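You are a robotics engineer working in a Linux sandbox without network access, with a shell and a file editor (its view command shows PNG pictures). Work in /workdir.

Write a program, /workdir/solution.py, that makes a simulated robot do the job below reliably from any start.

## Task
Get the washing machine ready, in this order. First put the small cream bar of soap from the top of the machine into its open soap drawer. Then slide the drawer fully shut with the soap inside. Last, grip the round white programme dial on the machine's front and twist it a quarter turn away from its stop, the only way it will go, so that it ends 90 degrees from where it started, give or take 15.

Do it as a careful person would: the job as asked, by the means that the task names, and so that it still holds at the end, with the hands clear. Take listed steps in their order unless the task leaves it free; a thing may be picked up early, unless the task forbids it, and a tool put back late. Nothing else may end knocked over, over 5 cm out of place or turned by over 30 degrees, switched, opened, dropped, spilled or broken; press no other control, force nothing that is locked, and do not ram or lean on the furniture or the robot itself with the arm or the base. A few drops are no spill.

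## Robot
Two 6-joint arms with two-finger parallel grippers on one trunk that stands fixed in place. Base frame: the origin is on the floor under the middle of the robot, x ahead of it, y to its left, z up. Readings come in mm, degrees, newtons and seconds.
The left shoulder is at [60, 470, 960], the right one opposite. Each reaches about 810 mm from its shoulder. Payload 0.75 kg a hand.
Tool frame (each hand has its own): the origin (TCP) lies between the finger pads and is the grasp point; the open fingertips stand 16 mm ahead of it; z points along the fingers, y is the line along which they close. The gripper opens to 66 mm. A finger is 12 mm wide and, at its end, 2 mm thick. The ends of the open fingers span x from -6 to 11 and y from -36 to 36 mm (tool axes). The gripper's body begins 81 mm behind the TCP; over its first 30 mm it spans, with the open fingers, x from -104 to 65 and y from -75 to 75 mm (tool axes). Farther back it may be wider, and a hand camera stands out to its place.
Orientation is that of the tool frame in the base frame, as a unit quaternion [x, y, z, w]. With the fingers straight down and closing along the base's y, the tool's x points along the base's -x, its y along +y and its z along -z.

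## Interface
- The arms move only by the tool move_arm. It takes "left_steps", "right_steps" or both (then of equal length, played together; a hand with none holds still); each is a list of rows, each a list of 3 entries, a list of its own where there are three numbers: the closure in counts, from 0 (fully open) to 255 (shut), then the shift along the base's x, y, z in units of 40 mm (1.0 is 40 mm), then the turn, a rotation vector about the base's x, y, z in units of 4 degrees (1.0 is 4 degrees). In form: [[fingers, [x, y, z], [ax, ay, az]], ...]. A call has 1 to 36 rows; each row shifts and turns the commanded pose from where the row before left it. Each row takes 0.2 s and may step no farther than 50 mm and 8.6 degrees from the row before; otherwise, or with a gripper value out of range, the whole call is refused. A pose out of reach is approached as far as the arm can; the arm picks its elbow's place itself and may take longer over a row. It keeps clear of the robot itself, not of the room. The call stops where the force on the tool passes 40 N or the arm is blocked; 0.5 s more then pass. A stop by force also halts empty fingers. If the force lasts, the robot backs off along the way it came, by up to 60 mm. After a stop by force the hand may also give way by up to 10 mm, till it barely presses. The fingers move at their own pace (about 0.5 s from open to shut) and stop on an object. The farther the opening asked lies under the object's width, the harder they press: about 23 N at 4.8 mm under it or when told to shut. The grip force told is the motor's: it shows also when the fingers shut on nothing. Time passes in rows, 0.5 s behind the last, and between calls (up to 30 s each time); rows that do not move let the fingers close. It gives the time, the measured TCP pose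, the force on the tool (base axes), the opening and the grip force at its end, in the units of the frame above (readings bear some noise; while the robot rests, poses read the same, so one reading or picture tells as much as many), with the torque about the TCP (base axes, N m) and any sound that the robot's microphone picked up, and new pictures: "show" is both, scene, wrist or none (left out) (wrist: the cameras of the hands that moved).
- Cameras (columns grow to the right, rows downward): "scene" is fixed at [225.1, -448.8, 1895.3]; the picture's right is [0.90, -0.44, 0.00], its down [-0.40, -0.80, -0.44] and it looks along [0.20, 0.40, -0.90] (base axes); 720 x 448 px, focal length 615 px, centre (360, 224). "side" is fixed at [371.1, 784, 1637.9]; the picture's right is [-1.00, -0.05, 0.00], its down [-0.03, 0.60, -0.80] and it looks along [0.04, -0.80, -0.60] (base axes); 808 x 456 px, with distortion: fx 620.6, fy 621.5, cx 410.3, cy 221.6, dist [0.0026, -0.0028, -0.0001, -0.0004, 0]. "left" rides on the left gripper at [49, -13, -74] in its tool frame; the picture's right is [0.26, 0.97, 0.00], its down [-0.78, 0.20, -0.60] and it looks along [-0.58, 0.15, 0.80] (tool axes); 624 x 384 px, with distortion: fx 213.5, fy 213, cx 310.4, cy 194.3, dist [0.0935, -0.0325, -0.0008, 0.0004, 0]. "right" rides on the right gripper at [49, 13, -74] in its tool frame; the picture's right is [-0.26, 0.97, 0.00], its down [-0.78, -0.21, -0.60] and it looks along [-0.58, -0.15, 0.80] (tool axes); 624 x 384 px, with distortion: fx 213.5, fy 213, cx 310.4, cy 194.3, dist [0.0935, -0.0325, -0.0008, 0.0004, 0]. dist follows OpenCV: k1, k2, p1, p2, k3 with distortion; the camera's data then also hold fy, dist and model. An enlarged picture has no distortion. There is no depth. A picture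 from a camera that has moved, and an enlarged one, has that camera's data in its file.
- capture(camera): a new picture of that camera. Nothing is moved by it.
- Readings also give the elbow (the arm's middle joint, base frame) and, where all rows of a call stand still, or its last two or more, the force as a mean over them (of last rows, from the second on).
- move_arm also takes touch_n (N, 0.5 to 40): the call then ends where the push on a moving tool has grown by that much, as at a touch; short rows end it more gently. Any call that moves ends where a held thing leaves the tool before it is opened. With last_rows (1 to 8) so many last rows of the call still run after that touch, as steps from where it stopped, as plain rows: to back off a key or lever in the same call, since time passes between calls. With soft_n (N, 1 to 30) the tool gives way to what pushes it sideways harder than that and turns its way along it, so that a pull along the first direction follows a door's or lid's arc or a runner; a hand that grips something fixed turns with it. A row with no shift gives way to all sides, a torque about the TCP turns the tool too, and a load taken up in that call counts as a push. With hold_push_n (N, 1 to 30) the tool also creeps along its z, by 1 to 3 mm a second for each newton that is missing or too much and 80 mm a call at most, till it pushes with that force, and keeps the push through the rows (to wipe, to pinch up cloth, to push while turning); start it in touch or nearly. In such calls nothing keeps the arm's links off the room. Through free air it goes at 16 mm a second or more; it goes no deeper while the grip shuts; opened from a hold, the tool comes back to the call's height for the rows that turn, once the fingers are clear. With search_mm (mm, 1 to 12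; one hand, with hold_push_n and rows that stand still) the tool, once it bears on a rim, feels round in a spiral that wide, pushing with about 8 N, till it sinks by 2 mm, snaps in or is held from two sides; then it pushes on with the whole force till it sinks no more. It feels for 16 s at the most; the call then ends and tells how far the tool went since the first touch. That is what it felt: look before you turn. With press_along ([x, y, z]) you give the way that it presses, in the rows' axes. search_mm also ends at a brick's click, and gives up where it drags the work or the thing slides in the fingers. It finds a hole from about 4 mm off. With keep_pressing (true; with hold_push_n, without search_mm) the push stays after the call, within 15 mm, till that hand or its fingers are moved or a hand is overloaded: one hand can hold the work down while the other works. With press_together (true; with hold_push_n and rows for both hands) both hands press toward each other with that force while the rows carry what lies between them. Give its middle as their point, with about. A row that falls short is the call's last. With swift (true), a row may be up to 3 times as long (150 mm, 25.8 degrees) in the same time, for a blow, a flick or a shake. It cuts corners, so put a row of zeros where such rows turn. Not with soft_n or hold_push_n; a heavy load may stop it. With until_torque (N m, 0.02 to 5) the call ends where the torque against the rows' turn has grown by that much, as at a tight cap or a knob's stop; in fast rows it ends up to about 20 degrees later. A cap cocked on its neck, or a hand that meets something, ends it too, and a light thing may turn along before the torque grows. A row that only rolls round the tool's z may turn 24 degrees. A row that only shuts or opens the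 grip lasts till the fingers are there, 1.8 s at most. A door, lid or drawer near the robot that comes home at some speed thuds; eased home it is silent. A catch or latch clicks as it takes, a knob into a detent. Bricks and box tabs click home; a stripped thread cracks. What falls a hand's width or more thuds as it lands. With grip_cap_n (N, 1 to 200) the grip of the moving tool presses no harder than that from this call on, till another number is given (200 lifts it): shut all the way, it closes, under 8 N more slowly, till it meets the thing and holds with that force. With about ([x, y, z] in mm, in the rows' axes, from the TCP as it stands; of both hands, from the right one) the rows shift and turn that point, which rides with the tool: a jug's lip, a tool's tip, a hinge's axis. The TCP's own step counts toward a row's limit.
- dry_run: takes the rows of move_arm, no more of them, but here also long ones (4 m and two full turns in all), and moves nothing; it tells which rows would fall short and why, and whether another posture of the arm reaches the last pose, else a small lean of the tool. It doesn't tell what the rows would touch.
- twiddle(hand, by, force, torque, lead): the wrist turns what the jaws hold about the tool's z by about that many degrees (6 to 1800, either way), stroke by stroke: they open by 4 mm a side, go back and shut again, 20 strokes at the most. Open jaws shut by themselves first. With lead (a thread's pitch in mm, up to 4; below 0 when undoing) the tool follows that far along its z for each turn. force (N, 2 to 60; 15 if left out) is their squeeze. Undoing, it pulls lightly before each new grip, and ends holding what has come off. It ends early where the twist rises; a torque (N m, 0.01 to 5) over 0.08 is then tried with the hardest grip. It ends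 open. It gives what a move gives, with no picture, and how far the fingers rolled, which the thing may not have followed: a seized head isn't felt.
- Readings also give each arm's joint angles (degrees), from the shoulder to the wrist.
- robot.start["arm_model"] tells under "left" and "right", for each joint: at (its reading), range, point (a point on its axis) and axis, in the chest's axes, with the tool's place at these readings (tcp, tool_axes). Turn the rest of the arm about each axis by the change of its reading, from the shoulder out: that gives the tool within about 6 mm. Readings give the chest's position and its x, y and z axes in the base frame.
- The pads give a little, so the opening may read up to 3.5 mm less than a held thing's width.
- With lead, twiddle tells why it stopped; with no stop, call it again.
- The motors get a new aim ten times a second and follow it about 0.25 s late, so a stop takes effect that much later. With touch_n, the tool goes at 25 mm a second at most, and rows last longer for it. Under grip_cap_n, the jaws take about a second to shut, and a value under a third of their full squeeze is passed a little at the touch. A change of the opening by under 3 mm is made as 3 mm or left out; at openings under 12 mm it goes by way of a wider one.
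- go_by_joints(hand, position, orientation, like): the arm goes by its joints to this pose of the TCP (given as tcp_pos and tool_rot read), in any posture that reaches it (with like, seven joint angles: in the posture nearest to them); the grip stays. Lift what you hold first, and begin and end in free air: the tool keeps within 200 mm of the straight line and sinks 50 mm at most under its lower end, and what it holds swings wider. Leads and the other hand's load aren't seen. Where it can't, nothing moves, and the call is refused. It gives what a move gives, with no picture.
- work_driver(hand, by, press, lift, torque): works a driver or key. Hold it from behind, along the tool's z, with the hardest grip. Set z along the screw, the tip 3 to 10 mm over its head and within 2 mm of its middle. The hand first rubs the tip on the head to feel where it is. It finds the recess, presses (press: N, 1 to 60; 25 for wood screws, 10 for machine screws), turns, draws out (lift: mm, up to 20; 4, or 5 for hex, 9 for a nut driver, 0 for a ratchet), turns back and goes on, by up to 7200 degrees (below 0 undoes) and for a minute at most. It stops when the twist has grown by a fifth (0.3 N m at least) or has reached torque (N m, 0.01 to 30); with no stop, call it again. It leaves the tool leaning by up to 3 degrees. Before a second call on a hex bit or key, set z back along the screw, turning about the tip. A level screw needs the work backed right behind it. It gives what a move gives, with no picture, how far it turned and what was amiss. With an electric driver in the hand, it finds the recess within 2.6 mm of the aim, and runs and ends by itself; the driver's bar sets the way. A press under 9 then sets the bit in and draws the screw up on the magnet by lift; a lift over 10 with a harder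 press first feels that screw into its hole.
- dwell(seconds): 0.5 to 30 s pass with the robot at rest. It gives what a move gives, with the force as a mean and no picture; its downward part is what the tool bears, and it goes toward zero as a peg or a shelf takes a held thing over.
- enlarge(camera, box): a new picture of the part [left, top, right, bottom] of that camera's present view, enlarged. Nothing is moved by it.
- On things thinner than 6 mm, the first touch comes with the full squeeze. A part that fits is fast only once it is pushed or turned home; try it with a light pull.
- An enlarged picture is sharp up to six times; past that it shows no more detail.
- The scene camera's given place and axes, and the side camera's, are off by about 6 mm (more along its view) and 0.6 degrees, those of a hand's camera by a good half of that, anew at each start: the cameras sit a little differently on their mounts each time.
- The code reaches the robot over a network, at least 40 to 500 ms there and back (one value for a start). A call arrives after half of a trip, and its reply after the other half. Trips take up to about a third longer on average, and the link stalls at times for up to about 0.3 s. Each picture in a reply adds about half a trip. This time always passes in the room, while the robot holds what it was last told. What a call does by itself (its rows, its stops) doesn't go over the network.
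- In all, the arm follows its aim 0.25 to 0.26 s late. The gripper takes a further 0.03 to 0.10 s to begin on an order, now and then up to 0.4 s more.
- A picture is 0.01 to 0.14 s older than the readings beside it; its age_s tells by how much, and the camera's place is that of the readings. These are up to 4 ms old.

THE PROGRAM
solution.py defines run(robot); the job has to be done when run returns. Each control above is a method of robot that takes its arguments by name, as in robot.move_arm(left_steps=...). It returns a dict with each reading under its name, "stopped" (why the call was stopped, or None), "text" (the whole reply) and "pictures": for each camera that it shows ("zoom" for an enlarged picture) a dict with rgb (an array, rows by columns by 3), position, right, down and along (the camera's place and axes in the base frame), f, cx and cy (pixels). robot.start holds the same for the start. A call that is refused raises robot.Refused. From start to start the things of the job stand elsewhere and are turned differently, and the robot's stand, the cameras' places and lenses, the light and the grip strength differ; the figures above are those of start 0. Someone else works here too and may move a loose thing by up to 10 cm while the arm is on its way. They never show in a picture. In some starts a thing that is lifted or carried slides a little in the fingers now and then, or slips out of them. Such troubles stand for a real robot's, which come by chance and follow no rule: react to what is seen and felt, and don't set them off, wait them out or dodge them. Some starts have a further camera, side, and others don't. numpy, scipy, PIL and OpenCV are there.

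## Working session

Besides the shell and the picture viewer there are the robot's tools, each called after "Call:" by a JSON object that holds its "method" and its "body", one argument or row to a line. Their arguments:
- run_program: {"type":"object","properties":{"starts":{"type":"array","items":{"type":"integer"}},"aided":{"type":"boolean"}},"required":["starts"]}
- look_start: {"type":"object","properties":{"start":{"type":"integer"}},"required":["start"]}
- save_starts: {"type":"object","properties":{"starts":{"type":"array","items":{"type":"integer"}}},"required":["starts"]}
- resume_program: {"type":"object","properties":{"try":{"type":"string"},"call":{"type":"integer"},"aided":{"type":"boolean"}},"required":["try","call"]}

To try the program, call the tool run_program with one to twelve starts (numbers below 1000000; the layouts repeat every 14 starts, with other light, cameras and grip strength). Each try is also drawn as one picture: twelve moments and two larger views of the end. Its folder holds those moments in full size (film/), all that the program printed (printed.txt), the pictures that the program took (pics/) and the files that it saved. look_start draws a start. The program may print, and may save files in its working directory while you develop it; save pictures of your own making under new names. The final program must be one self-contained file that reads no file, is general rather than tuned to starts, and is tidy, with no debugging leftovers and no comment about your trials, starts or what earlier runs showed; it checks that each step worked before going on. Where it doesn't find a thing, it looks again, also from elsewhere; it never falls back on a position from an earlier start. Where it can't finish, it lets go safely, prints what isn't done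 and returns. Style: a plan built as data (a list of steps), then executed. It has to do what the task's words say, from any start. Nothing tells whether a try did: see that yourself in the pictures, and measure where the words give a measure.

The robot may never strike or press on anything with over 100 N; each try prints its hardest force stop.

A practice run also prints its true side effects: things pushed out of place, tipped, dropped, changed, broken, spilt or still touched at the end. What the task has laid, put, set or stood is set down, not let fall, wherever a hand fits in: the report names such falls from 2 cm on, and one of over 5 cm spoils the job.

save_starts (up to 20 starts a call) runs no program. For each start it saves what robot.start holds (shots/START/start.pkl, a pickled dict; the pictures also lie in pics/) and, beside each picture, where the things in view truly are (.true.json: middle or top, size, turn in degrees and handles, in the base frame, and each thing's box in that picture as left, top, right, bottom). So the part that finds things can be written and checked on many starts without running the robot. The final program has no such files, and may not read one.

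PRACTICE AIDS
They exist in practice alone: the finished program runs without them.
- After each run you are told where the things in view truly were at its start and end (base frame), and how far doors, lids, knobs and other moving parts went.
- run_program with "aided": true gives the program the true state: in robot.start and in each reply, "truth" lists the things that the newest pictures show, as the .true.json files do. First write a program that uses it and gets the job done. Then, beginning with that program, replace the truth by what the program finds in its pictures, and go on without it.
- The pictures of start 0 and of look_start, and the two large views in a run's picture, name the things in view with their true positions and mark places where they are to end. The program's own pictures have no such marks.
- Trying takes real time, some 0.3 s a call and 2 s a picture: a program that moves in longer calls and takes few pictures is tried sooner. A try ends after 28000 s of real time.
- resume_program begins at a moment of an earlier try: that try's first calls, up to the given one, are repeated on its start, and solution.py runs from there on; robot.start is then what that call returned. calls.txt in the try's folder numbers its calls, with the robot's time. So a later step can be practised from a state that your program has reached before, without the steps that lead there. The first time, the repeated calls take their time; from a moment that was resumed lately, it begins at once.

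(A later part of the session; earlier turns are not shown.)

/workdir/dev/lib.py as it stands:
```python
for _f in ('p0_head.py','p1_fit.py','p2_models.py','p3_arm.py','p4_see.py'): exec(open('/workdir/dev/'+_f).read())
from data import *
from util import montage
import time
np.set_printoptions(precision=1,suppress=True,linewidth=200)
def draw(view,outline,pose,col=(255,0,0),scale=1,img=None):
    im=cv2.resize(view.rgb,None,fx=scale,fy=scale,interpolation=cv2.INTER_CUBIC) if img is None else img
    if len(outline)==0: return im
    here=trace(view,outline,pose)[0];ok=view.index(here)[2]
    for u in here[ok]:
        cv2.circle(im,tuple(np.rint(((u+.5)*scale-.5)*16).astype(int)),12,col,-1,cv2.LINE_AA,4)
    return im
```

```bash
cd /workdir/dev; cat p5_hand.py; cat dev_log.py dev_job.py mk.sh lg.sh show.py
```

```text
# ---------------------------------------------------------------- the hand, in the machine's frame

def back(pose, by):
    """A pose drawn back along its fingers."""
    return pose @ frame([0, 0, -by])


def raised(pose, by):
    return frame([0, 0, by]) @ pose


class Hand:
    """The working hand. Its camera tells how its true pose differs from the one that is read."""

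    def __init__(self, robot, arm, machine):
        self.robot, self.arm, self.machine = robot, arm, machine
        self.error = np.zeros(6)
        self.given_mount = np.linalg.inv(Arm(robot, arm.side).read_pose) @ View(robot.start["pictures"][arm.side]).pose
        self.mount, self.mount_fits = self.given_mount, []

    def true(self, read, error=None):
        error = self.error if error is None else error
        read = np.linalg.inv(self.machine) @ read
        return frame(read[:3, 3] + error[..., :3], turn(error[..., 3:]) @ read[:3, :3])

    def as_read(self, pose):
        return self.machine @ frame(pose[:3, 3] - self.error[:3], turn(-self.error[3:]) @ pose[:3, :3])

    @property
    def pose(self):
        return self.true(self.arm.read_pose)

    def camera(self, view, change=np.zeros(6)):
        return self.true(view.pose @ np.linalg.inv(self.given_mount), self.error + change) @ self.mount

    def look(self):
        """A picture from the hand's camera, with the fingers masked."""
        view = View(self.robot.capture(camera=self.arm.side)["pictures"][self.arm.side])
        if len(self.mount_fits) < 4 and self.arm.gap > FULL_GAP - 3:
            self.calibrate(View(view.picture))
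        view.masked = finger_mask(view, self.mount, self.arm.gap)
        return view

    def calibrate(self, view):
        """Finds the camera's true place on the hand from the fingers' outline."""
        outline = finger_outline(self.arm.gap)
        self.mount_fits.append(search(view, lambda pose: outline, lambda x: np.linalg.inv(self.given_mount @ nudge(x)),
                                      [3, 3, 6, 0.2, 0.2, 0.2], 8, tries=10))
        self.mount = np.linalg.inv(max(self.mount_fits, key=lambda fit: fit.merit).pose)

    def locate(self, view, slide, shift=7.0, tilt=2.5, outline=None):
        """Corrects the hand's pose by the machine's edges in a picture. Tells whether they were found."""
        fit = search(view, machine_in_view(slide, outline), lambda x: np.linalg.inv(self.camera(view, x)),
                     [shift] * 3 + [tilt] * 3, 14)
        found = fit.support > 0.42 and fit.count > 40
        if found:
            self.error = self.error + fit.x
        return found

    def posture(self, pose):
        return self.arm.posture(self.as_read(pose))

    def stretch(self, pose):
        return self.arm.stretch(self.as_read(pose))

    def route(self, poses):
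        """The poses that the hand passes on its way through these."""
        postures = [self.arm.joints] + [self.posture(pose) for pose in poses]
        if any(posture is None for posture in postures):
            raise Trouble("a pose is out of the arm's reach")
        return [self.true(self.arm.chain(a + share * (b - a))[0])
                for a, b in zip(postures, postures[1:]) for share in np.linspace(0.1, 1, 10)]

    def drive(self, poses, speed, **options):
        postures = [self.posture(pose) for pose in poses]
        if any(posture is None for posture in postures):
            raise Trouble("a pose is out of the arm's reach")
        return self.arm.drive(postures, speed, **options)

    def go(self, pose, speed=120.0, within=8.0):
        """Goes to a pose in free air, and corrects until the readings are within so many mm of it."""
        stops = 0
        for _ in range(5):
            stopped = self.drive([pose], speed)
            far, turned = apart(self.pose, pose)
            if far <= within and turned <= max(2.0, 0.6 * within):
                return
            stops += bool(stopped)
            speed = min(speed, 60.0) if stopped or far < 40 else speed
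            if stops == 3:
                break
        if far > max(12.0, 2 * within) or turned > 10:
            raise Trouble(f"the hand stays {far:.0f} mm short of its place ({stopped or 'not stopped'})")


import pickle as _pk
np.set_printoptions(precision=1,suppress=True,linewidth=220)
_F=open('dev.txt','w');_LOG=[];_S={}
def note(*a): print(*a,file=_F,flush=True)
def _truth(r):
    if r.get('truth'):
        for t in r['truth']: _S[t['name'].split()[-1]]=t
def _wrap(cls,name,after):
    f=getattr(cls,name)
    def g(self,*a,**k):
        r=f(self,*a,**k);after(self,r,*a,**k);return r
    setattr(cls,name,g)
def _look(h,v,*a,**k):
    import inspect
    tag='/'.join(f.function for f in inspect.stack()[2:4])
    _LOG.append(dict(tag=tag,pic=v.picture,masked=v.masked,camera=h.camera(v),hand=h.pose,mount=h.mount,gap=h.arm.gap,error=h.error.copy(),q=h.arm.joints,J=h.arm.chain(h.arm.joints)[1],machine=h.machine,given=h.given_mount,truth={k:v for k,v in _S.items() if k!='fit'}))
    _pk.dump(_LOG,open('log.pkl','wb'));note('look',len(_LOG)-1,tag,'hand',h.pose[:3,3],'gap',h.arm.gap,'mount',(h.mount-h.given_mount)[:3,3])
_wrap(Hand,'look',_look)
def _loc(h,r,v,slide,*a,**k):
    note('  locate',r,h.error,'sup %.2f n %d'%(_S['fit'].support,_S['fit'].count))
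    _LOG[-1].update(camera_after=h.camera(v),slide=slide,error_after=h.error.copy(),support=_S['fit'].support,count=_S['fit'].count);_save()
def _save(): _pk.dump(_LOG,open('log.pkl','wb'))
_wrap(Hand,'locate',_loc)
def _drv(h,r,poses,speed,**k):
    A=h.arm;note('  drive',poses[-1][:3,3],'err',h.pose[:3,3]-poses[-1][:3,3],'%.1f deg'%apart(h.pose,poses[-1])[1],'q',A.joints.round(),'F',A.reading('ft_force').round(),'st %.0f'%h.stretch(poses[-1]),'t',A.reply['clock'],r or '',[f'{k}: {v}' for k,v in A.reply.items() if 'sound' in k or 'hear' in k] or '')
_wrap(Hand,'drive',_drv)
_wrap(Arm,'send',lambda A,r,*a,**k:_truth(r))
_search=search
def search(*a,**k):
    _S['fit']=_search(*a,**k);return _S['fit']

def _soapnote():
    t=_S.get('soap');return (np.array(t['centre'])-_S['O'],wrap(t['yaw']+90,180),t['tilt']) if t and 'O' in _S else ''
def _spot(j,r,view,*a,**k):
    f=_S['fit'];note('  spot',None if r is None else (r[0][:2,3],turn_of(r[0][:3,:3])[2].round(1),r[1][2:5]),'lastfit %.2f n %d'%(f.support,f.count),'true',_soapnote())
    if r is not None and _LOG and _LOG[-1]['pic'] is view.picture: _LOG[-1].update(soap=r[0],camera_after=j.hand.camera(view,r[1]));_save()
_wrap(Job,'spot_soap',_spot)
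_wrap(Job,'choose_touch',lambda j,r,soap:note('  touch',r.kind,'pitch %.0f'%np.degrees(np.arccos(-r.pose[2,2])),'st %.0f'%j.hand.stretch(soap@r.pose),'room %.0f'%clearance(soap@r.pose,j.obstacles)))
def _past(j,r,*a):
    note('  hold',j.hold[:3,3],'ang %.1f'%np.degrees(np.arccos(j.hold[2,0])),'soap est',(j.hand.pose@j.hold)[:3,3],'true',_soapnote());_LOG[-1].update(soap=j.hand.pose@j.hold);_save()
_wrap(Job,'look_past_soap',_past)
_wrap(Job,'grip_on',lambda j,r,*a:note('  grip',r[:3,3],'ang %.1f'%np.degrees(np.arccos(r[2,0])),'gap',j.arm.gap,j.arm.reading('grip_force')))
_wrap(Job,'see_drawer',lambda j,r,*a:(note('  drawer',r,j.slide,'true',_S.get('drawer',{}).get('now'),_soapnote()),_LOG[-1].update(slide=j.slide),_save()))
def _fn(name,after):
    f=globals()[name]
    def g(*a,**k):
        r=f(*a,**k);after(r,*a,**k);return r
    globals()[name]=g
_fn('find_slide',lambda r,*a:note('  find_slide',r))
_fn('cream_in_drawer',lambda r,*a:note('  cream',r))
_fn('read_dial',lambda r,*a:note('  dial',r,'true',_S.get('dial',{}).get('now')))
_fn('find_obstacles',lambda r,*a:note('  obstacles',r.round().tolist()))
def _sent(A,r,rows,**k):
    extra={k:v for k,v in r.items() if not k.startswith(('left_','right_','chest')) and k not in('text','pictures','clock','truth','stops so far','stopped') and 'allow a turn' not in k and v}
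    if extra: note('    reply',str(extra)[:300])
_wrap(Arm,'send',_sent)
_cap=Job.picture
def _pic(j,c):
    v=_cap(j,c);return v
_run=run
def run(robot):
    _truth(robot.start)
    if 'drawer' in _S:_S['O']=np.array(_S['drawer']['handles'][0])+[194,-185,-751]
    cap=robot.capture
    def capture(**k):
        r=cap(**k);_truth(r);return r
    robot.capture=capture
    _run(robot)
#!/bin/bash
cd /workdir/dev; ./build.sh p0_head.py p1_fit.py p2_models.py p3_arm.py p4_see.py p5_hand.py p6_job.py "$@"
python3 -c "import runpy,os;os.chdir('/tmp');runpy.run_path('/workdir/solution.py')"
#!/bin/bash
grep -v "reply {\"[a-z]* joints allow a turn about the tool's z of\": [^,]*, [^,]*\(, 'stops so far.*\)\?}$" /workdir/runs/$1/dev.txt | sed 's/array//g; s/np.float64//g; s/  */ /g; s/\[ /[/g; s/\. / /g' | cut -c1-${2:-170}
exec(open('/workdir/dev/lib.py').read())
import sys,pickle
def entries(r): return pickle.load(open(f'/workdir/runs/{r}/log.pkl','rb'))
def viewof(e):
    v=View(e['pic']);v.masked=e['masked'];return v
if __name__=='__main__':
    ims=[]
    for a in sys.argv[2:]:
        r,_,idx=a.partition(':');L=entries(r)
        for i in (map(int,idx.split(',')) if idx else range(len(L))):
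            e=L[i];v=viewof(e);im=v.rgb.copy()
            cs,_=cv2.findContours(v.masked.astype(np.uint8),cv2.RETR_LIST,cv2.CHAIN_APPROX_NONE);cv2.drawContours(im,cs,-1,(0,200,255),1)
            cam=e.get('camera_after',e['camera']);P=np.linalg.inv(cam)
            draw(v,machine_in_view(e.get('slide',170))(P),P,img=im)
            if 'soap' in e: draw(v,soap_silhouette(P@e['soap']),P@e['soap'],(0,160,0),img=im)
            cv2.putText(im,f"{r} {i}",(4,14),0,.45,(0,0,255),1);ims.append(im)
    montage(ims,3,'/tmp/m.png',float(sys.argv[1]))
```

```bash
cd /workdir/dev; cat p6_job.py
```

```text
# ---------------------------------------------------------------- the job

PARKED = {"left": frame([300, 640, 1130], lean(20, 15)), "right": frame([280, -700, 1120], lean(0, 10))}
LOOKOUTS = [frame([-60, y, 1020], lean(heading, 14)) for y, heading in ((-30, 15), (-170, 10), (40, 45))]
DIAL_TURN = 90.0


class Touch(NamedTuple):
    """A way to go at the soap: take it, fetch it nearer, or swing it round. The pose is the hand's, in the soap's frame."""
    kind: str
    pose: np.ndarray


def grips(kind, pitches):
    """Grips across the soap near one end, so that its other end reaches down into the drawer."""
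    return [(0.8 * (pitch - pitches[0]) + 2.5 * abs(roll),
             Touch(kind, frame(axes=turn([0, 0, end])) @ frame([-21, 0, 11.5 + 0.45 * abs(roll)], lean(0, pitch, roll))))
            for end in (0, 180) for pitch in pitches for roll in (0, 4, -4, 8, -8)]


def swings():
    """Places beside one end of the soap, from which a push turns that end away from the robot."""
    return [(0, Touch("swing", frame(axes=turn([0, 0, end])) @ frame([26 - 3 * slant / 15, -50 * side, 14], lean(side * (90 - slant), 45))))
            for end in (0, 180) for side in (1, -1) for slant in (0, 15, 30)]


class Job:
    """What is known of the room, and the steps of the job. Poses are in the machine's frame."""

    def __init__(self, robot):
        self.robot, self.arm = robot, Arm(robot, "right")
        self.arms = {"left": Arm(robot, "left"), "right": self.arm}
        self.hand = self.slide = self.hold = self.dial_start = None
        self.obstacles, self.fixed_cameras = np.zeros((0, 3)), {}
        self.stretch_limit, self.dial_way = 588.0, 1

    # -- looking

    def picture(self, camera):
        return View(self.robot.capture(camera=camera)["pictures"][camera])

    def park(self, side):
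        arm = self.arms[side]
        arm.drive([arm.posture(PARKED[side])], 200)

    def survey(self):
        """Finds the machine, how far its drawer stands out, and what stands on it."""
        self.park("left")
        self.park("right")
        for name in ("scene", "side", "right"):
            if name not in self.robot.start["pictures"]:
                continue
            if name == "right":
                self.arm.drive([self.arm.posture(frame([330, -200, 1120], lean(20, 10)))], 200)
            view = self.picture(name)
            found = find_machine(view, 2.5 if name == "right" else 0.6)
            if found:
                break
        else:
            raise Trouble("no camera shows the machine")
        machine, camera = found
        if name != "right":
            self.fixed_cameras[name] = camera
        self.slide, self.obstacles = find_slide(view, camera)[0], find_obstacles(view, camera)
        self.hand = Hand(self.robot, self.arm, machine)

    def spot_soap(self, view, camera_of, spots, doubt, around=40.0):
        """The soap's pose and the change that it asks of the camera's, or None."""
        found = [fit_soap(view, camera_of, spot, doubt, around) for spot in spots]
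        found = [(fit, soap) for fit, soap in found if fit.support > 0.58 and fit.count >= 40]
        if found:
            fit, soap = max(found, key=lambda pair: pair[0].merit)
            return soap, fit.x
        return None

    def find_soap(self):
        """Looks for the soap on the top, from several places if need be."""
        hand = self.hand
        for lookout in LOOKOUTS:
            self.travel(lookout, speed=200, within=25)
            view = hand.look()
            hand.locate(view, self.slide, 12, 3)
            found = self.spot_soap(view, lambda x: hand.camera(view, x), soap_spots(view, hand.camera(view), 2), (2, 0.5))
            if found:
                return found[0]
            for name, camera in self.fixed_cameras.items():
                view = self.picture(name)
                found = self.spot_soap(view, lambda x: camera @ nudge(0 * x), soap_spots(view, camera), (1, 1))
                if found:
                    return found[0]
        raise Trouble("the soap is not to be seen on the machine")

    def see_soap_again(self, soap, around, doubt):
        """The soap's pose if it still lies about there, else None. The hand's height and tilt are corrected by it."""
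        hand, view = self.hand, self.hand.look()
        found = self.spot_soap(view, lambda x: hand.camera(view, x), [soap[:2, 3]], doubt, around)
        if not found or np.linalg.norm(found[0][:2, 3] - soap[:2, 3]) > 1.3 * around:
            return None
        hand.error = hand.error + found[1]
        return found[0] if found[0][:3, 0] @ soap[:3, 0] > 0 else found[0] @ frame(axes=turn([0, 0, 180]))

    # -- moving

    def travel(self, pose, speed=120.0, within=15.0):
        """Goes to a pose, by a higher way where the straight one passes too near to something."""
        hand = self.hand
        room = min(20.0, clearance(hand.pose, self.obstacles) - 2, clearance(pose, self.obstacles) - 2)
        for rise in (0, 40, 80, 120):
            detour = [raised(back(end, 0.5 * rise), 0.6 * rise) for end in (hand.pose, pose)] if rise else []
            if min(clearance(passed, self.obstacles) for passed in hand.route(detour + [pose])) >= room:
                break
        else:
            raise Trouble("something stands in the hand's way")
        if detour:
            hand.drive(detour, speed)
        hand.go(pose, speed, within)

    def holding(self):
        return self.arm.closure == 255 and 12 < self.arm.gap < 56

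    # -- the soap

    def choose_touch(self, soap):
        """The best way to go at the soap where it lies."""
        hand, rated = self.hand, []
        for extra, options in ((0, grips("take", (36, 39, 42))), (60, grips("fetch", (46, 50, 54, 57))), (200, swings())):
            for cost, touch in options:
                pose = soap @ touch.pose
                room = min(clearance(back(pose, by), self.obstacles) for by in (0, 50, 100))
                if hand.stretch(pose) > self.stretch_limit or room < 8:
                    continue
                if touch.kind == "swing":
                    away, end = unit(soap[:2, 3] - self.shoulder()), (soap @ frame(touch.pose[:3, 3] * [1, 0, 0]))[:2, 3]
                    cost = -30 * unit(end - soap[:2, 3]) @ away - 60 * unit(pose[:2, 2]) @ away
                rated.append((extra + cost + max(0, hand.stretch(pose) - 550) + 2 * max(0, 30 - room), touch))
        for _, touch in sorted(rated, key=lambda pair: pair[0]):
            if all(hand.posture(back(soap @ touch.pose, by)) is not None for by in (0, 110)):
                return touch
        raise Trouble("the soap lies where the hand can't get at it")

    def shoulder(self):
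        return apply(np.linalg.inv(self.hand.machine), self.arm.shoulder)[:2]

    def close_in(self, soap):
        """Brings the hand to the soap in stages and looks at each. Returns the touch and the soap, or None if it has gone."""
        hand = self.hand
        self.travel(raised(back(soap @ self.choose_touch(soap).pose, 100), 20), 150)
        soap = self.see_soap_again(soap, 45, (10, 3))
        if soap is None:
            return None
        touch = self.choose_touch(soap)
        self.travel(back(soap @ touch.pose, 48), 80, 5)
        soap = self.see_soap_again(soap, 16, (4, 1.2))
        if soap is None:
            return None
        if touch.kind == "swing":
            self.arm.set_gap(0)
        hand.go(soap @ touch.pose, 40, 3)
        if touch.kind != "swing":
            soap = self.see_soap_again(soap, 10, (2, 0.5))
        return None if soap is None else (touch, soap)

    def take_soap(self):
        """Ends with the soap lifted, in a grip that suits the drawer."""
        hand = self.hand
        for _ in range(7):
            self.arm.set_gap(FULL_GAP)
            reached = self.close_in(self.find_soap())
            if reached and reached[0].kind == "swing":
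                touch, soap = reached
                across = -np.sign(touch.pose[1, 3]) * soap[:3, 1]
                hand.drive([frame(56 * across) @ soap @ touch.pose], 40)
            elif reached:
                touch, soap = reached
                self.arm.set_gap(0)
                self.arm.wait(2)
                self.hold = self.grip_on(soap)
                if self.holding():
                    hand.go(raised(back(hand.pose, 25), 15), 60, 12)
                if self.holding() and touch.kind == "take":
                    return
                if self.holding():
                    self.lay_soap_near()
                self.arm.set_gap(FULL_GAP)
            hand.go(raised(back(hand.pose, 40), 40), 100, 25)
        raise Trouble("the soap could not be taken")

    def grip_on(self, soap):
        """The soap's pose in the tool frame, once the fingers have squared and centred it."""
        hold = np.linalg.inv(self.hand.pose) @ soap
        along = unit(hold[:3, 0] * [1, 0, 1] * np.sign(hold[2, 0]))
        return frame(hold[:3, 3] * [1, 0, 1], np.column_stack([along, [0, 1, 0], np.cross(along, [0, 1, 0])]))

    def lay_soap_near(self):
        """Lays the held soap on a free place near the top's front edge, pointing away from the robot."""
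        hand, places = self.hand, []
        for y in (-40, -100, 20, -160):
            way = np.array([80, y]) - self.shoulder()
            places.append(soap_at([80, y, np.degrees(np.arctan2(way[1], way[0])) + 12]) @ np.linalg.inv(self.hold))
        place = max(places, key=lambda pose: min(clearance(pose, self.obstacles), 45))
        self.travel(raised(place, 30), 80, 6)
        if self.holding():
            hand.drive([place], 30)
        self.arm.set_gap(FULL_GAP)

    def over_bay(self, pitch, height=None):
        """The hand's pose with the soap in the middle of the wide bay: on its floor, or at a height above it."""
        axes = lean(90, pitch, -10, 180)
        corners = apply(frame(axes=axes) @ self.hold, soap_corners())
        low, high = corners.min(0), corners.max(0)
        lowest = RIM_Z + 5 - 81 * np.cos(np.radians(pitch)) + 104 * np.sin(np.radians(pitch))
        return frame([TRAY_FRONT - self.slide + 63, max(WIDE_BAY_Y[0] + 9 - low[1], WIDE_BAY_Y[0] + 32),
                      max(FLOOR_Z - low[2], lowest) if height is None else height - low[2]], axes)

    def look_past_soap(self, shift, tilt):
        """Checks how the soap sits in the fingers, and where the hand is."""
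        hand, view = self.hand, self.hand.look()
        if not self.holding():
            raise Trouble("the soap slipped out of the fingers")
        fit = search(view.blue, soap_silhouette, lambda x: np.linalg.inv(hand.mount) @ nudge(x) @ self.hold,
                     [4, 1, 4, 1, 6, 1], 8)
        if fit.support > 0.6:
            self.hold = hand.mount @ fit.pose
        view.masked = view.masked | cover(view, apply(np.linalg.inv(hand.mount) @ self.hold, soap_corners()))
        return hand.locate(view, self.slide, shift, tilt)

    def stow_soap(self):
        """Carries the soap over the top and the drawer, and sets it down on one end in the wide bay."""
        hand = self.hand
        for pose in (frame([45, 0, 940], lean(25, 32)), frame([45, 15, 945], lean(60, 32, 0, 180))):
            self.travel(pose, 120, 20)
            self.arm.wait()
            if not self.holding():
                raise Trouble("the soap slipped out of the fingers")
        self.travel(frame([-75, 130, 915], lean(90, 33, -10, 180)), 120, 20)
        located = self.look_past_soap(10, 3)
        hand.go(self.over_bay(33, RIM_Z + 18), 80, 5)
        if not self.look_past_soap(5, 1.5) and not located:
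            raise Trouble("the hand's camera doesn't find the drawer")
        hand.go(self.over_bay(27, FLOOR_Z + 35), 50, 4)
        self.look_past_soap(3, 1)
        place = self.over_bay(26)
        hand.drive([place], 25)
        if hand.pose[2, 3] > place[2, 3] + 5:
            hand.drive([place], 20)
        self.arm.set_gap(self.arm.gap + 12)
        above = self.over_bay(30, RIM_Z + 18)
        self.hold = None
        hand.go(above, 50, 15)
        self.arm.set_gap(FULL_GAP)
        view = hand.look()
        self.see_drawer(view)
        if cream_in_drawer(view, hand.camera(view), self.slide) < 120:
            raise Trouble("the soap is not to be seen in the drawer")

    # -- the drawer

    def see_drawer(self, view, shift=5.0, tilt=1.5):
        """Finds the hand by the machine's fixed edges, and then how far the drawer stands out."""
        if not self.hand.locate(view, self.slide, shift, tilt, fixed_outline(self.slide)):
            return False
        slide, support = find_slide(view, self.hand.camera(view))
        if support > 0.2:
            self.slide = slide
        return support > 0.2

    def pushing(self, slide, off=0.0):
        """The hand's pose with its shut fingertips on the drawer's front. It leans more as the machine comes nearer."""
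        return frame([-slide - off - 15, 140, 806], lean(10, float(np.interp(slide, [0, 170], [62, 5]))))

    def shut_drawer(self):
        hand = self.hand
        if self.slide > 45:
            start = self.pushing(self.slide, 12)
            self.travel(raised(start, 80), 120, 8)
            self.see_drawer(hand.look(), 8, 2.5)
            self.arm.set_gap(0)
            start = self.pushing(self.slide, 12)
            hand.go(raised(start, 45), 80, 5)
            hand.go(start, 50, 8)
            stopped = hand.drive([self.pushing(slide) for slide in np.linspace(self.slide, 28, 8)], 60)
            self.slide = max(0.0, -hand.pose[0, 3] - 15)
            if stopped:
                raise Trouble(f"the drawer doesn't slide in ({stopped})")
        for overshoot in (6, 12, 20, None):
            hand.go(raised(self.pushing(self.slide, 35), 20), 80, 12)
            self.arm.set_gap(FULL_GAP)
            seen = self.see_drawer(hand.look(), 7, 2.5)
            if seen and self.slide <= 1.5:
                return
            if overshoot:
                self.arm.set_gap(0)
                hand.go(self.pushing(self.slide, 10), 60, 6)
                hand.drive([self.pushing(0, -overshoot)], 20)
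                self.slide = max(0.0, -hand.pose[0, 3] - 15)
        raise Trouble("the drawer is not seen to be shut")

    # -- the dial

    def at_dial(self, angle, off=0.0, pitch=74.0):
        """The hand's pose with the middle of its pads on the dial's axis, rolled clockwise by an angle."""
        return (frame([-12 - off, 0, DIAL_Z], turn([angle, 0, 0])) @ frame(axes=lean(0, pitch, 0, 180))
                @ frame([-2, 0, -8]))

    def see_dial(self, pose, shift, tilt):
        self.hand.go(pose, 100, 6)
        view = self.hand.look()
        if not self.hand.locate(view, self.slide, shift, tilt):
            raise Trouble("the hand's camera doesn't find the dial")
        return read_dial(view, self.hand.camera(view))

    def turn_dial(self):
        hand = self.hand
        self.arm.set_gap(FULL_GAP)
        self.see_dial(raised(self.at_dial(0, 50, 58), 30), 9, 3)
        for _ in range(4):
            angle = self.see_dial(self.at_dial(0, 32), 4, 1.5)
            if angle is None:
                raise Trouble("the dial's pointer is not to be seen")
            if self.dial_start is None:
                self.dial_start = angle
            rest = wrap(self.dial_start + self.dial_way * DIAL_TURN - angle)
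            if abs(rest) <= 6:
                return
            self.twist(rest)
        raise Trouble("the dial doesn't stay at a quarter turn")

    def twist(self, by):
        """Grips the dial, rolls the hand about its axis, and lets go."""
        hand = self.hand
        hand.go(self.at_dial(0, 18), 50, 3)
        hand.go(self.at_dial(0), 30, 3)
        self.arm.set_gap(0)
        self.arm.wait(2)
        if self.holding():
            gripped = frame([0, 0, -DIAL_Z]) @ hand.pose
            hand.drive([frame([0, 0, DIAL_Z], turn([angle, 0, 0])) @ gripped
                        for angle in np.linspace(0, by, 2 + int(abs(by) / 4))[1:]], 40)
        self.arm.set_gap(FULL_GAP)
        hand.go(frame([-32, 0, 0]) @ hand.pose, 40, 12)

    # -- the end

    def withdraw(self):
        self.travel(frame([-110, -30, 960], lean(10, 35, 0, 180)), 120, 30)


class Step(NamedTuple):
    name: str
    act: object
    tries: int = 2
    restart_at: int = 0


PLAN = [
    Step("find the washing machine", Job.survey),
    Step("take the soap", Job.take_soap),
    Step("put the soap into the drawer", Job.stow_soap),
    Step("shut the drawer", Job.shut_drawer),
    Step("turn the dial a quarter turn", Job.turn_dial),
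    Step("take the hand away", Job.withdraw),
]


def run(robot):
    job = Job(robot)
    for step in PLAN:
        try:
            step.act(job)
        except Trouble as trouble:
            print(f"{step.name}: {trouble}")
            return
```

```bash
cd /workdir/dev; ./lg.sh 010_start4 210; cat build.sh; ls /workdir/runs /workdir/runs/010_start4
```

```text
 find_slide ((170.0), (0.7296882743653043))
 obstacles [[52.0, 178.0, 42.0], [357.0, -183.0, 42.0], [480.0, -196.0, 42.0]]
 drive [-60 -30 1020.] err [1.7 0 -7.4] 0.9 deg q [41 12 84 -6 72 27.] F [-10 -10 -3.] st 487 t 14.4 
look 0 find_soap/take_soap hand [-58.3 -30 1012.6] gap 66.0 mount [-0.6 4.2 2.2]
 locate True [-1.2 11.8 -1.3 1.3 0.1 0.2] sup 0.82 n 263
 spot (([117.6, -101.7]), (79.7), ([0.3, -0 , -0.1])) lastfit 0.55 n 51 true (([114., -101., 860.]), 79.0, 0)
 touch take pitch 36 st 524 room 128
 drive [103.4 -180.2 972.4] err [-2.4 -1.5 -4 ] 1.0 deg q [2 31 69 35 75 -85.] F [-20 1 -3.] st 534 t 22.0 
look 1 see_soap_again/close_in hand [101 -181.7 968.4] gap 66.0 mount [-0.6 4.2 2.1]
 spot (([105.6, -97.8]), (79.3), ([2.8, 1.5, -0.9])) lastfit 0.98 n 74 true (([114., -101., 860.]), 79.0, 0)
 touch take pitch 36 st 515 room 141
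 drive [96.4 -146.1 910.3] err [2.4 0.3 -0.9] 0.7 deg q [6 34 75 36 64 -87.] F [2 -1 5.] st 514 t 25.2 
look 2 see_soap_again/close_in hand [98.9 -145.8 909.4] gap 66.0 mount [-0.6 4.2 2.2]
 spot (([105 , -98.5]), (79.5), ([0.9, -0.5, 0.2])) lastfit 0.95 n 68 true (([114., -101., 860.]), 79.0, 0)
 drive [101.2 -119.2 871.5] err [0.1 0.3 1.6] 0.5 deg q [9 38 75 37 59 -88.] F [2 -0 5.] st 514 t 28.5 
look 3 see_soap_again/close_in hand [101.2 -118.9 873.1] gap 66.0 mount [-0.6 4.2 2.2]
 spot (([105.1, -98.9]), (79.7), ([0.1, -0.2, 0 ])) lastfit 0.88 n 60 true (([114., -101., 860.]), 79.0, 0)
 grip [-8.7 -0 21.7] ang 54.4 gap 47.1 25.2
 drive [97.9 -132.3 907.9] err [-2.5 -0.4 -0.8] 0.8 deg q [7 35 75 36 64 -86.] F [4 1 -8.] st 515 t 34.0 
 drive [45 0 940.] err [-1.8 0.5 -0.9] 0.7 deg q [36 24 86 -10 41 16.] F [16 11 -2.] st 481 t 38.4 
 drive [45 15 945.] err [0.4 0.4 -1.7] 0.5 deg q [29 27 79 20 49 140.] F [-10 -4 0.] st 501 t 45.2 
 drive [-75 130 915.] err [0.3 -1.6 1.7] 0.5 deg q [46 26 88 23 40 119.] F [14 14 -3.] st 476 t 48.3 
look 4 look_past_soap/g hand [-74.7 128.4 916.7] gap 47.1 mount [-0.6 4.2 2.2]
 locate True [2.6 10.9 1 1.6 0.5 -0.4] sup 0.87 n 151
 hold [-8.4 -0.2 23.5] ang 44.8 soap est [-67.2 132.9 891.1] true (([-63., 134., 883.]), 89.0, 74)
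 drive [-84.7 215.3 900.3] err [-1.2 1.3 -2.3] 0.3 deg q [54 38 71 16 41 131.] F [-11 -17 -1.] st 526 t 51.5 
look 5 look_past_soap/g hand [-85.9 216.6 898 ] gap 47.1 mount [-0.6 4.2 2.2]
 locate True [1.7 10.3 1.2 1.6 0.4 -0.3] sup 0.81 n 150
 hold [-8.1 -0.5 23.9] ang 44.8 soap est [-82.9 222.1 874.1] true (([-78., 223., 865.]), -90.0, 75)
 drive [-84.7 215.3 842.9] err [-1.1 -0.8 0 ] 0.3 deg q [55 44 68 10 42 136.] F [-8 -13 3.] st 533 t 54.6 
look 6 look_past_soap/g hand [-85.8 214.5 842.9] gap 47.1 mount [-0.6 4.2 2.2]
 locate True [1.4 10.1 0.7 1.7 0.3 -0.3] sup 0.77 n 129
 hold [-8.5 -0.8 23.9] ang 44.6 soap est [-82.6 217.6 817.5] true (([-78., 218., 809.]), -90.0, 69)
 drive [-84.7 215.3 808.1] err [2.2 3.6 8.7] 1.2 deg q [56 47 68 9 39 137.] F [-9 -15 9.] st 533 t 58.1 
 drive [-84.7 215.3 808.1] err [2.3 3.6 8.3] 1.4 deg q [56 47 68 10 38 136.] F [0 0 12.] st 533 t 59.7 
 drive [-84.7 215.3 900.9] err [-1.5 -3.2 -17.6] 2.5 deg q [54 41 67 12 47 135.] F [-0 1 -9.] st 535 t 64.1 
 drive [-84.7 215.3 900.9] err [-0.4 -0.3 -0.8] 0.3 deg q [55 39 68 12 45 135.] F [12 16 -4.] st 535 t 65.5 
look 7 stow_soap/run hand [-85 215 901.2] gap 66.0 mount [-0.6 4.2 2.2]
 locate True [1.9 10.6 0.9 1.6 0.5 -0.3] sup 0.83 n 167
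 find_slide ((170.0), (0.5411479823598572))
 drawer True 170.0 true 170.8 (([-86., 227., 751.]), 88.0, 0)
 cream 321
 drive [-197 140 886.] err [1.8 0.8 3.2] 0.4 deg q [66 32 77 -6 69 57.] F [9 17 -5.] st 507 t 72.5 
look 8 shut_drawer/run hand [-195.2 140.8 889.2] gap 66.0 mount [-0.6 4.2 2.2]
 locate True [4.9 10.6 -1 0.6 1.6 -0.2] sup 0.74 n 158
 find_slide ((167.0), (0.4780496814928934))
 drawer True 167.0 true 170.8 (([-86., 227., 751.]), 88.0, 0)
 drive [-194 140 851.] err [-1.2 -2.3 -6.5] 0.8 deg q [66 34 83 -7 61 59.] F [2 2 5.] st 493 t 77.1 
 drive [-194 140 851.] err [0.2 3.1 2.9] 0.8 deg q [67 33 82 -8 61 60.] F [1 1 -8.] st 493 t 78.3 
 drive [-194 140 806.] err [-1.1 -3.4 -2.9] 0.3 deg q [66 37 85 -8 54 60.] F [1 2 6.] st 487 t 80.2 
 drive [-43 140 806.] err [-6.7 1.8 -5.5] 1.5 deg q [64 45 89 -80 41 115.] F [-9 -13 6.] st 471 t 85.7 
 drive [-84.7 140 826 ] err [6.3 -1.4 7.7] 1.1 deg q [67 38 94 -77 43 114.] F [8 14 -9.] st 455 t 87.2 
look 9 shut_drawer/run hand [-80.1 136.8 833.2] gap 65.8 mount [-0.6 4.2 2.2]
 locate True [3.9 4.6 -4.6 -0.4 1.8 -0.3] sup 0.91 n 46
 find_slide ((36.0), (0.3567985103861662))
 drawer True 36.0 true 35.1 (([50., 227., 751.]), 88.0, 0)
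 drive [-61 140 806.] err [0.9 -1 -3.8] 0.4 deg q [65 44 90 -77 41 114.] F [-7 -11 6.] st 469 t 92.9 
 reply {"right joints allow a turn about the tool's z of": [40.0, -300.0], 'heard': 'click'}
 drive [-9 140 806.] err [-7.6 2.4 -4.4] 0.8 deg q [62 49 86 -97 44 129.] F [-17 -14 9.] st 482 t 96.3 ['heard: click']
 drive [-51.6 140 826 ] err [6.6 -1.4 2.2] 0.6 deg q [65 44 92 -94 47 129.] F [8 13 -10.] st 462 t 97.9 
look 10 shut_drawer/run hand [-45.9 137.8 828.8] gap 65.7 mount [-0.6 4.2 2.2]
 locate False [3.9 4.6 -4.6 -0.4 1.8 -0.3] sup 0.70 n 35
 drawer False 1.5958360147420123 true -0.0 (([85., 227., 751.]), 88.0, 0)
 drive [-26.6 140 806 ] err [3 0.1 2.5] 0.6 deg q [63 48 88 -97 46 129.] F [-8 -12 7.] st 475 t 103.3 
 drive [-3 140 806.] err [-13.3 7.3 -2.5] 1.6 deg q [62 49 86 -97 44 128.] F [-24 -21 11.] st 485 t 105.5 
 drive [-51.3 140 826 ] err [11.9 -7 2.4] 1.7 deg q [64 44 91 -94 48 129.] F [8 13 -10.] st 462 t 107.1 
 drive [-51.3 140 826 ] err [-0.3 0.2 0.6] 0.1 deg q [66 44 92 -94 48 129.] F [6 15 -9.] st 462 t 108.5 
look 11 shut_drawer/run hand [-52.4 140.4 825.9] gap 65.8 mount [-0.6 4.2 2.2]
 locate False [3.9 4.6 -4.6 -0.4 1.8 -0.3] sup 0.71 n 37
 drawer False 1.2840373199139137 true -0.0 (([85., 227., 751.]), 88.0, 0)
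 drive [-26.3 140 806 ] err [3.3 -0 0.2] 0.2 deg q [63 48 88 -97 45 130.] F [-7 -12 7.] st 475 t 113.8 
 reply {'stopped': 'stopped in row 8 (right hand): the force on the tool passed its limit at 40 N (the readings are from after the stop); the commanded pose is now the measured one', "right joints allow a turn 
 drive [5 140 806.] err [-22.6 10 -3.2] 1.4 deg q [62 50 85 -96 44 128.] F [3 8 -1.] st 489 t 116.0 stopped in row 8 (right hand): the force on the tool passed its limit at 40 N (the readings are from after the
 drive [-52.6 140 826 ] err [1.2 -4.8 -2.7] 0.6 deg q [66 44 93 -94 48 129.] F [8 13 -10.] st 461 t 117.5 
look 12 shut_drawer/run hand [-51.9 134.2 823.4] gap 65.7 mount [-0.6 4.2 2.2]
 locate True [4 -0.6 -5.3 0 1.1 -0.1] sup 0.65 n 42
 find_slide ((0.0), (0.2567276048194787))
 drawer True 0.0 true -0.0 (([85., 227., 751.]), 88.0, 0)
 drive [-69.8 -0 808.5] err [1.4 2.3 6.3] 1.5 deg q [61 32 117 -96 48 -38.] F [5 10 -11.] st 364 t 128.2 
 drive [-69.8 -0 808.5] err [-0.6 -0.1 -2.2] 0.4 deg q [61 34 117 -98 49 -34.] F [2 2 5.] st 364 t 129.4 
look 13 see_dial/turn_dial hand [-70.5 -0.1 806.4] gap 65.7 mount [-0.6 4.2 2.2]
 locate True [1.6 6.8 -3 -0.6 -0.5 -1.9] sup 0.71 n 103
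 dial -1.734460571867885 true 0.0
 drive [-52.2 -0 776.3] err [-2.3 3.9 -0.4] 1.9 deg q [60 46 116 -118 64 -14.] F [-4 -6 8.] st 370 t 132.1 
look 14 see_dial/turn_dial hand [-54.5 3.9 775.9] gap 65.7 mount [-0.6 4.2 2.2]
 locate True [5.3 4.3 -3.5 -0.6 0.4 -2.7] sup 0.77 n 80
 dial -1.115705884388717 true 0.0
 drive [-38.2 -0 776.3] err [-1.5 0 0.2] 0.1 deg q [59 47 115 -119 65 -16.] F [-4 -6 8.] st 376 t 134.5 
 drive [-20.2 -0 776.3] err [-0.5 -0.4 -3.2] 0.2 deg q [56 49 112 -121 64 -17.] F [-7 -6 9.] st 385 t 136.3 
 drive [-20.2 -0 776.3] err [1.2 -0.9 2.5] 0.8 deg q [56 48 112 -119 63 -18.] F [1 3 -11.] st 385 t 137.5 
 reply {"right joints allow a turn about the tool's z of": [80.0, -260.0], 'heard': 'click, click', 'stops so far': '1, the hardest at 40 N'}
 drive [-19.1 -4.6 778.8] err [-3.4 2.4 -4.2] 2.6 deg q [49 56 118 -152 85 89.] F [7 2 2.] st 366 t 146.1 ['heard: click, click']
 drive [-54.6 -2.1 777.4] err [1.1 -6.2 1.7] 0.9 deg q [53 56 122 -147 90 92.] F [5 4 -14.] st 346 t 149.4 
 drive [-52.2 -0 776.3] err [1 0.8 -1.1] 1.5 deg q [61 47 115 -115 66 -17.] F [-0 -3 -7.] st 369 t 153.8 
look 15 see_dial/turn_dial hand [-51.2 0.8 775.1] gap 65.9 mount [-0.6 4.2 2.2]
 locate True [4.1 3.9 -3.4 -0.7 -0.1 -1.5] sup 0.70 n 80
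 dial 90.94826033836483 true 89.3
 drive [-110 -30 960.] err [2.7 -3.4 -3.3] 4.4 deg q [53 1 115 -33 46 -118.] F [8 12 -1.] st 363 t 159.1 
#!/bin/bash
cd /workdir/dev; cat "$@" > ../solution.py
/workdir/runs:
002_start4
003_start4
004_start0
004_start2
004_start4
005_start0
006_start4
007_start0
007_start2
008_start0
008_start2
009_start0
009_start2
010_start2
010_start4

/workdir/runs/010_start4:
calls.txt
dev.txt
film
film.png
log.pkl
pics
printed.txt
solution.py
```

```bash
cd /workdir/dev; python3 show.py 1.0 010_start4:3,4,5,6,7,8,9,10,11
```

```text
(no output)
```

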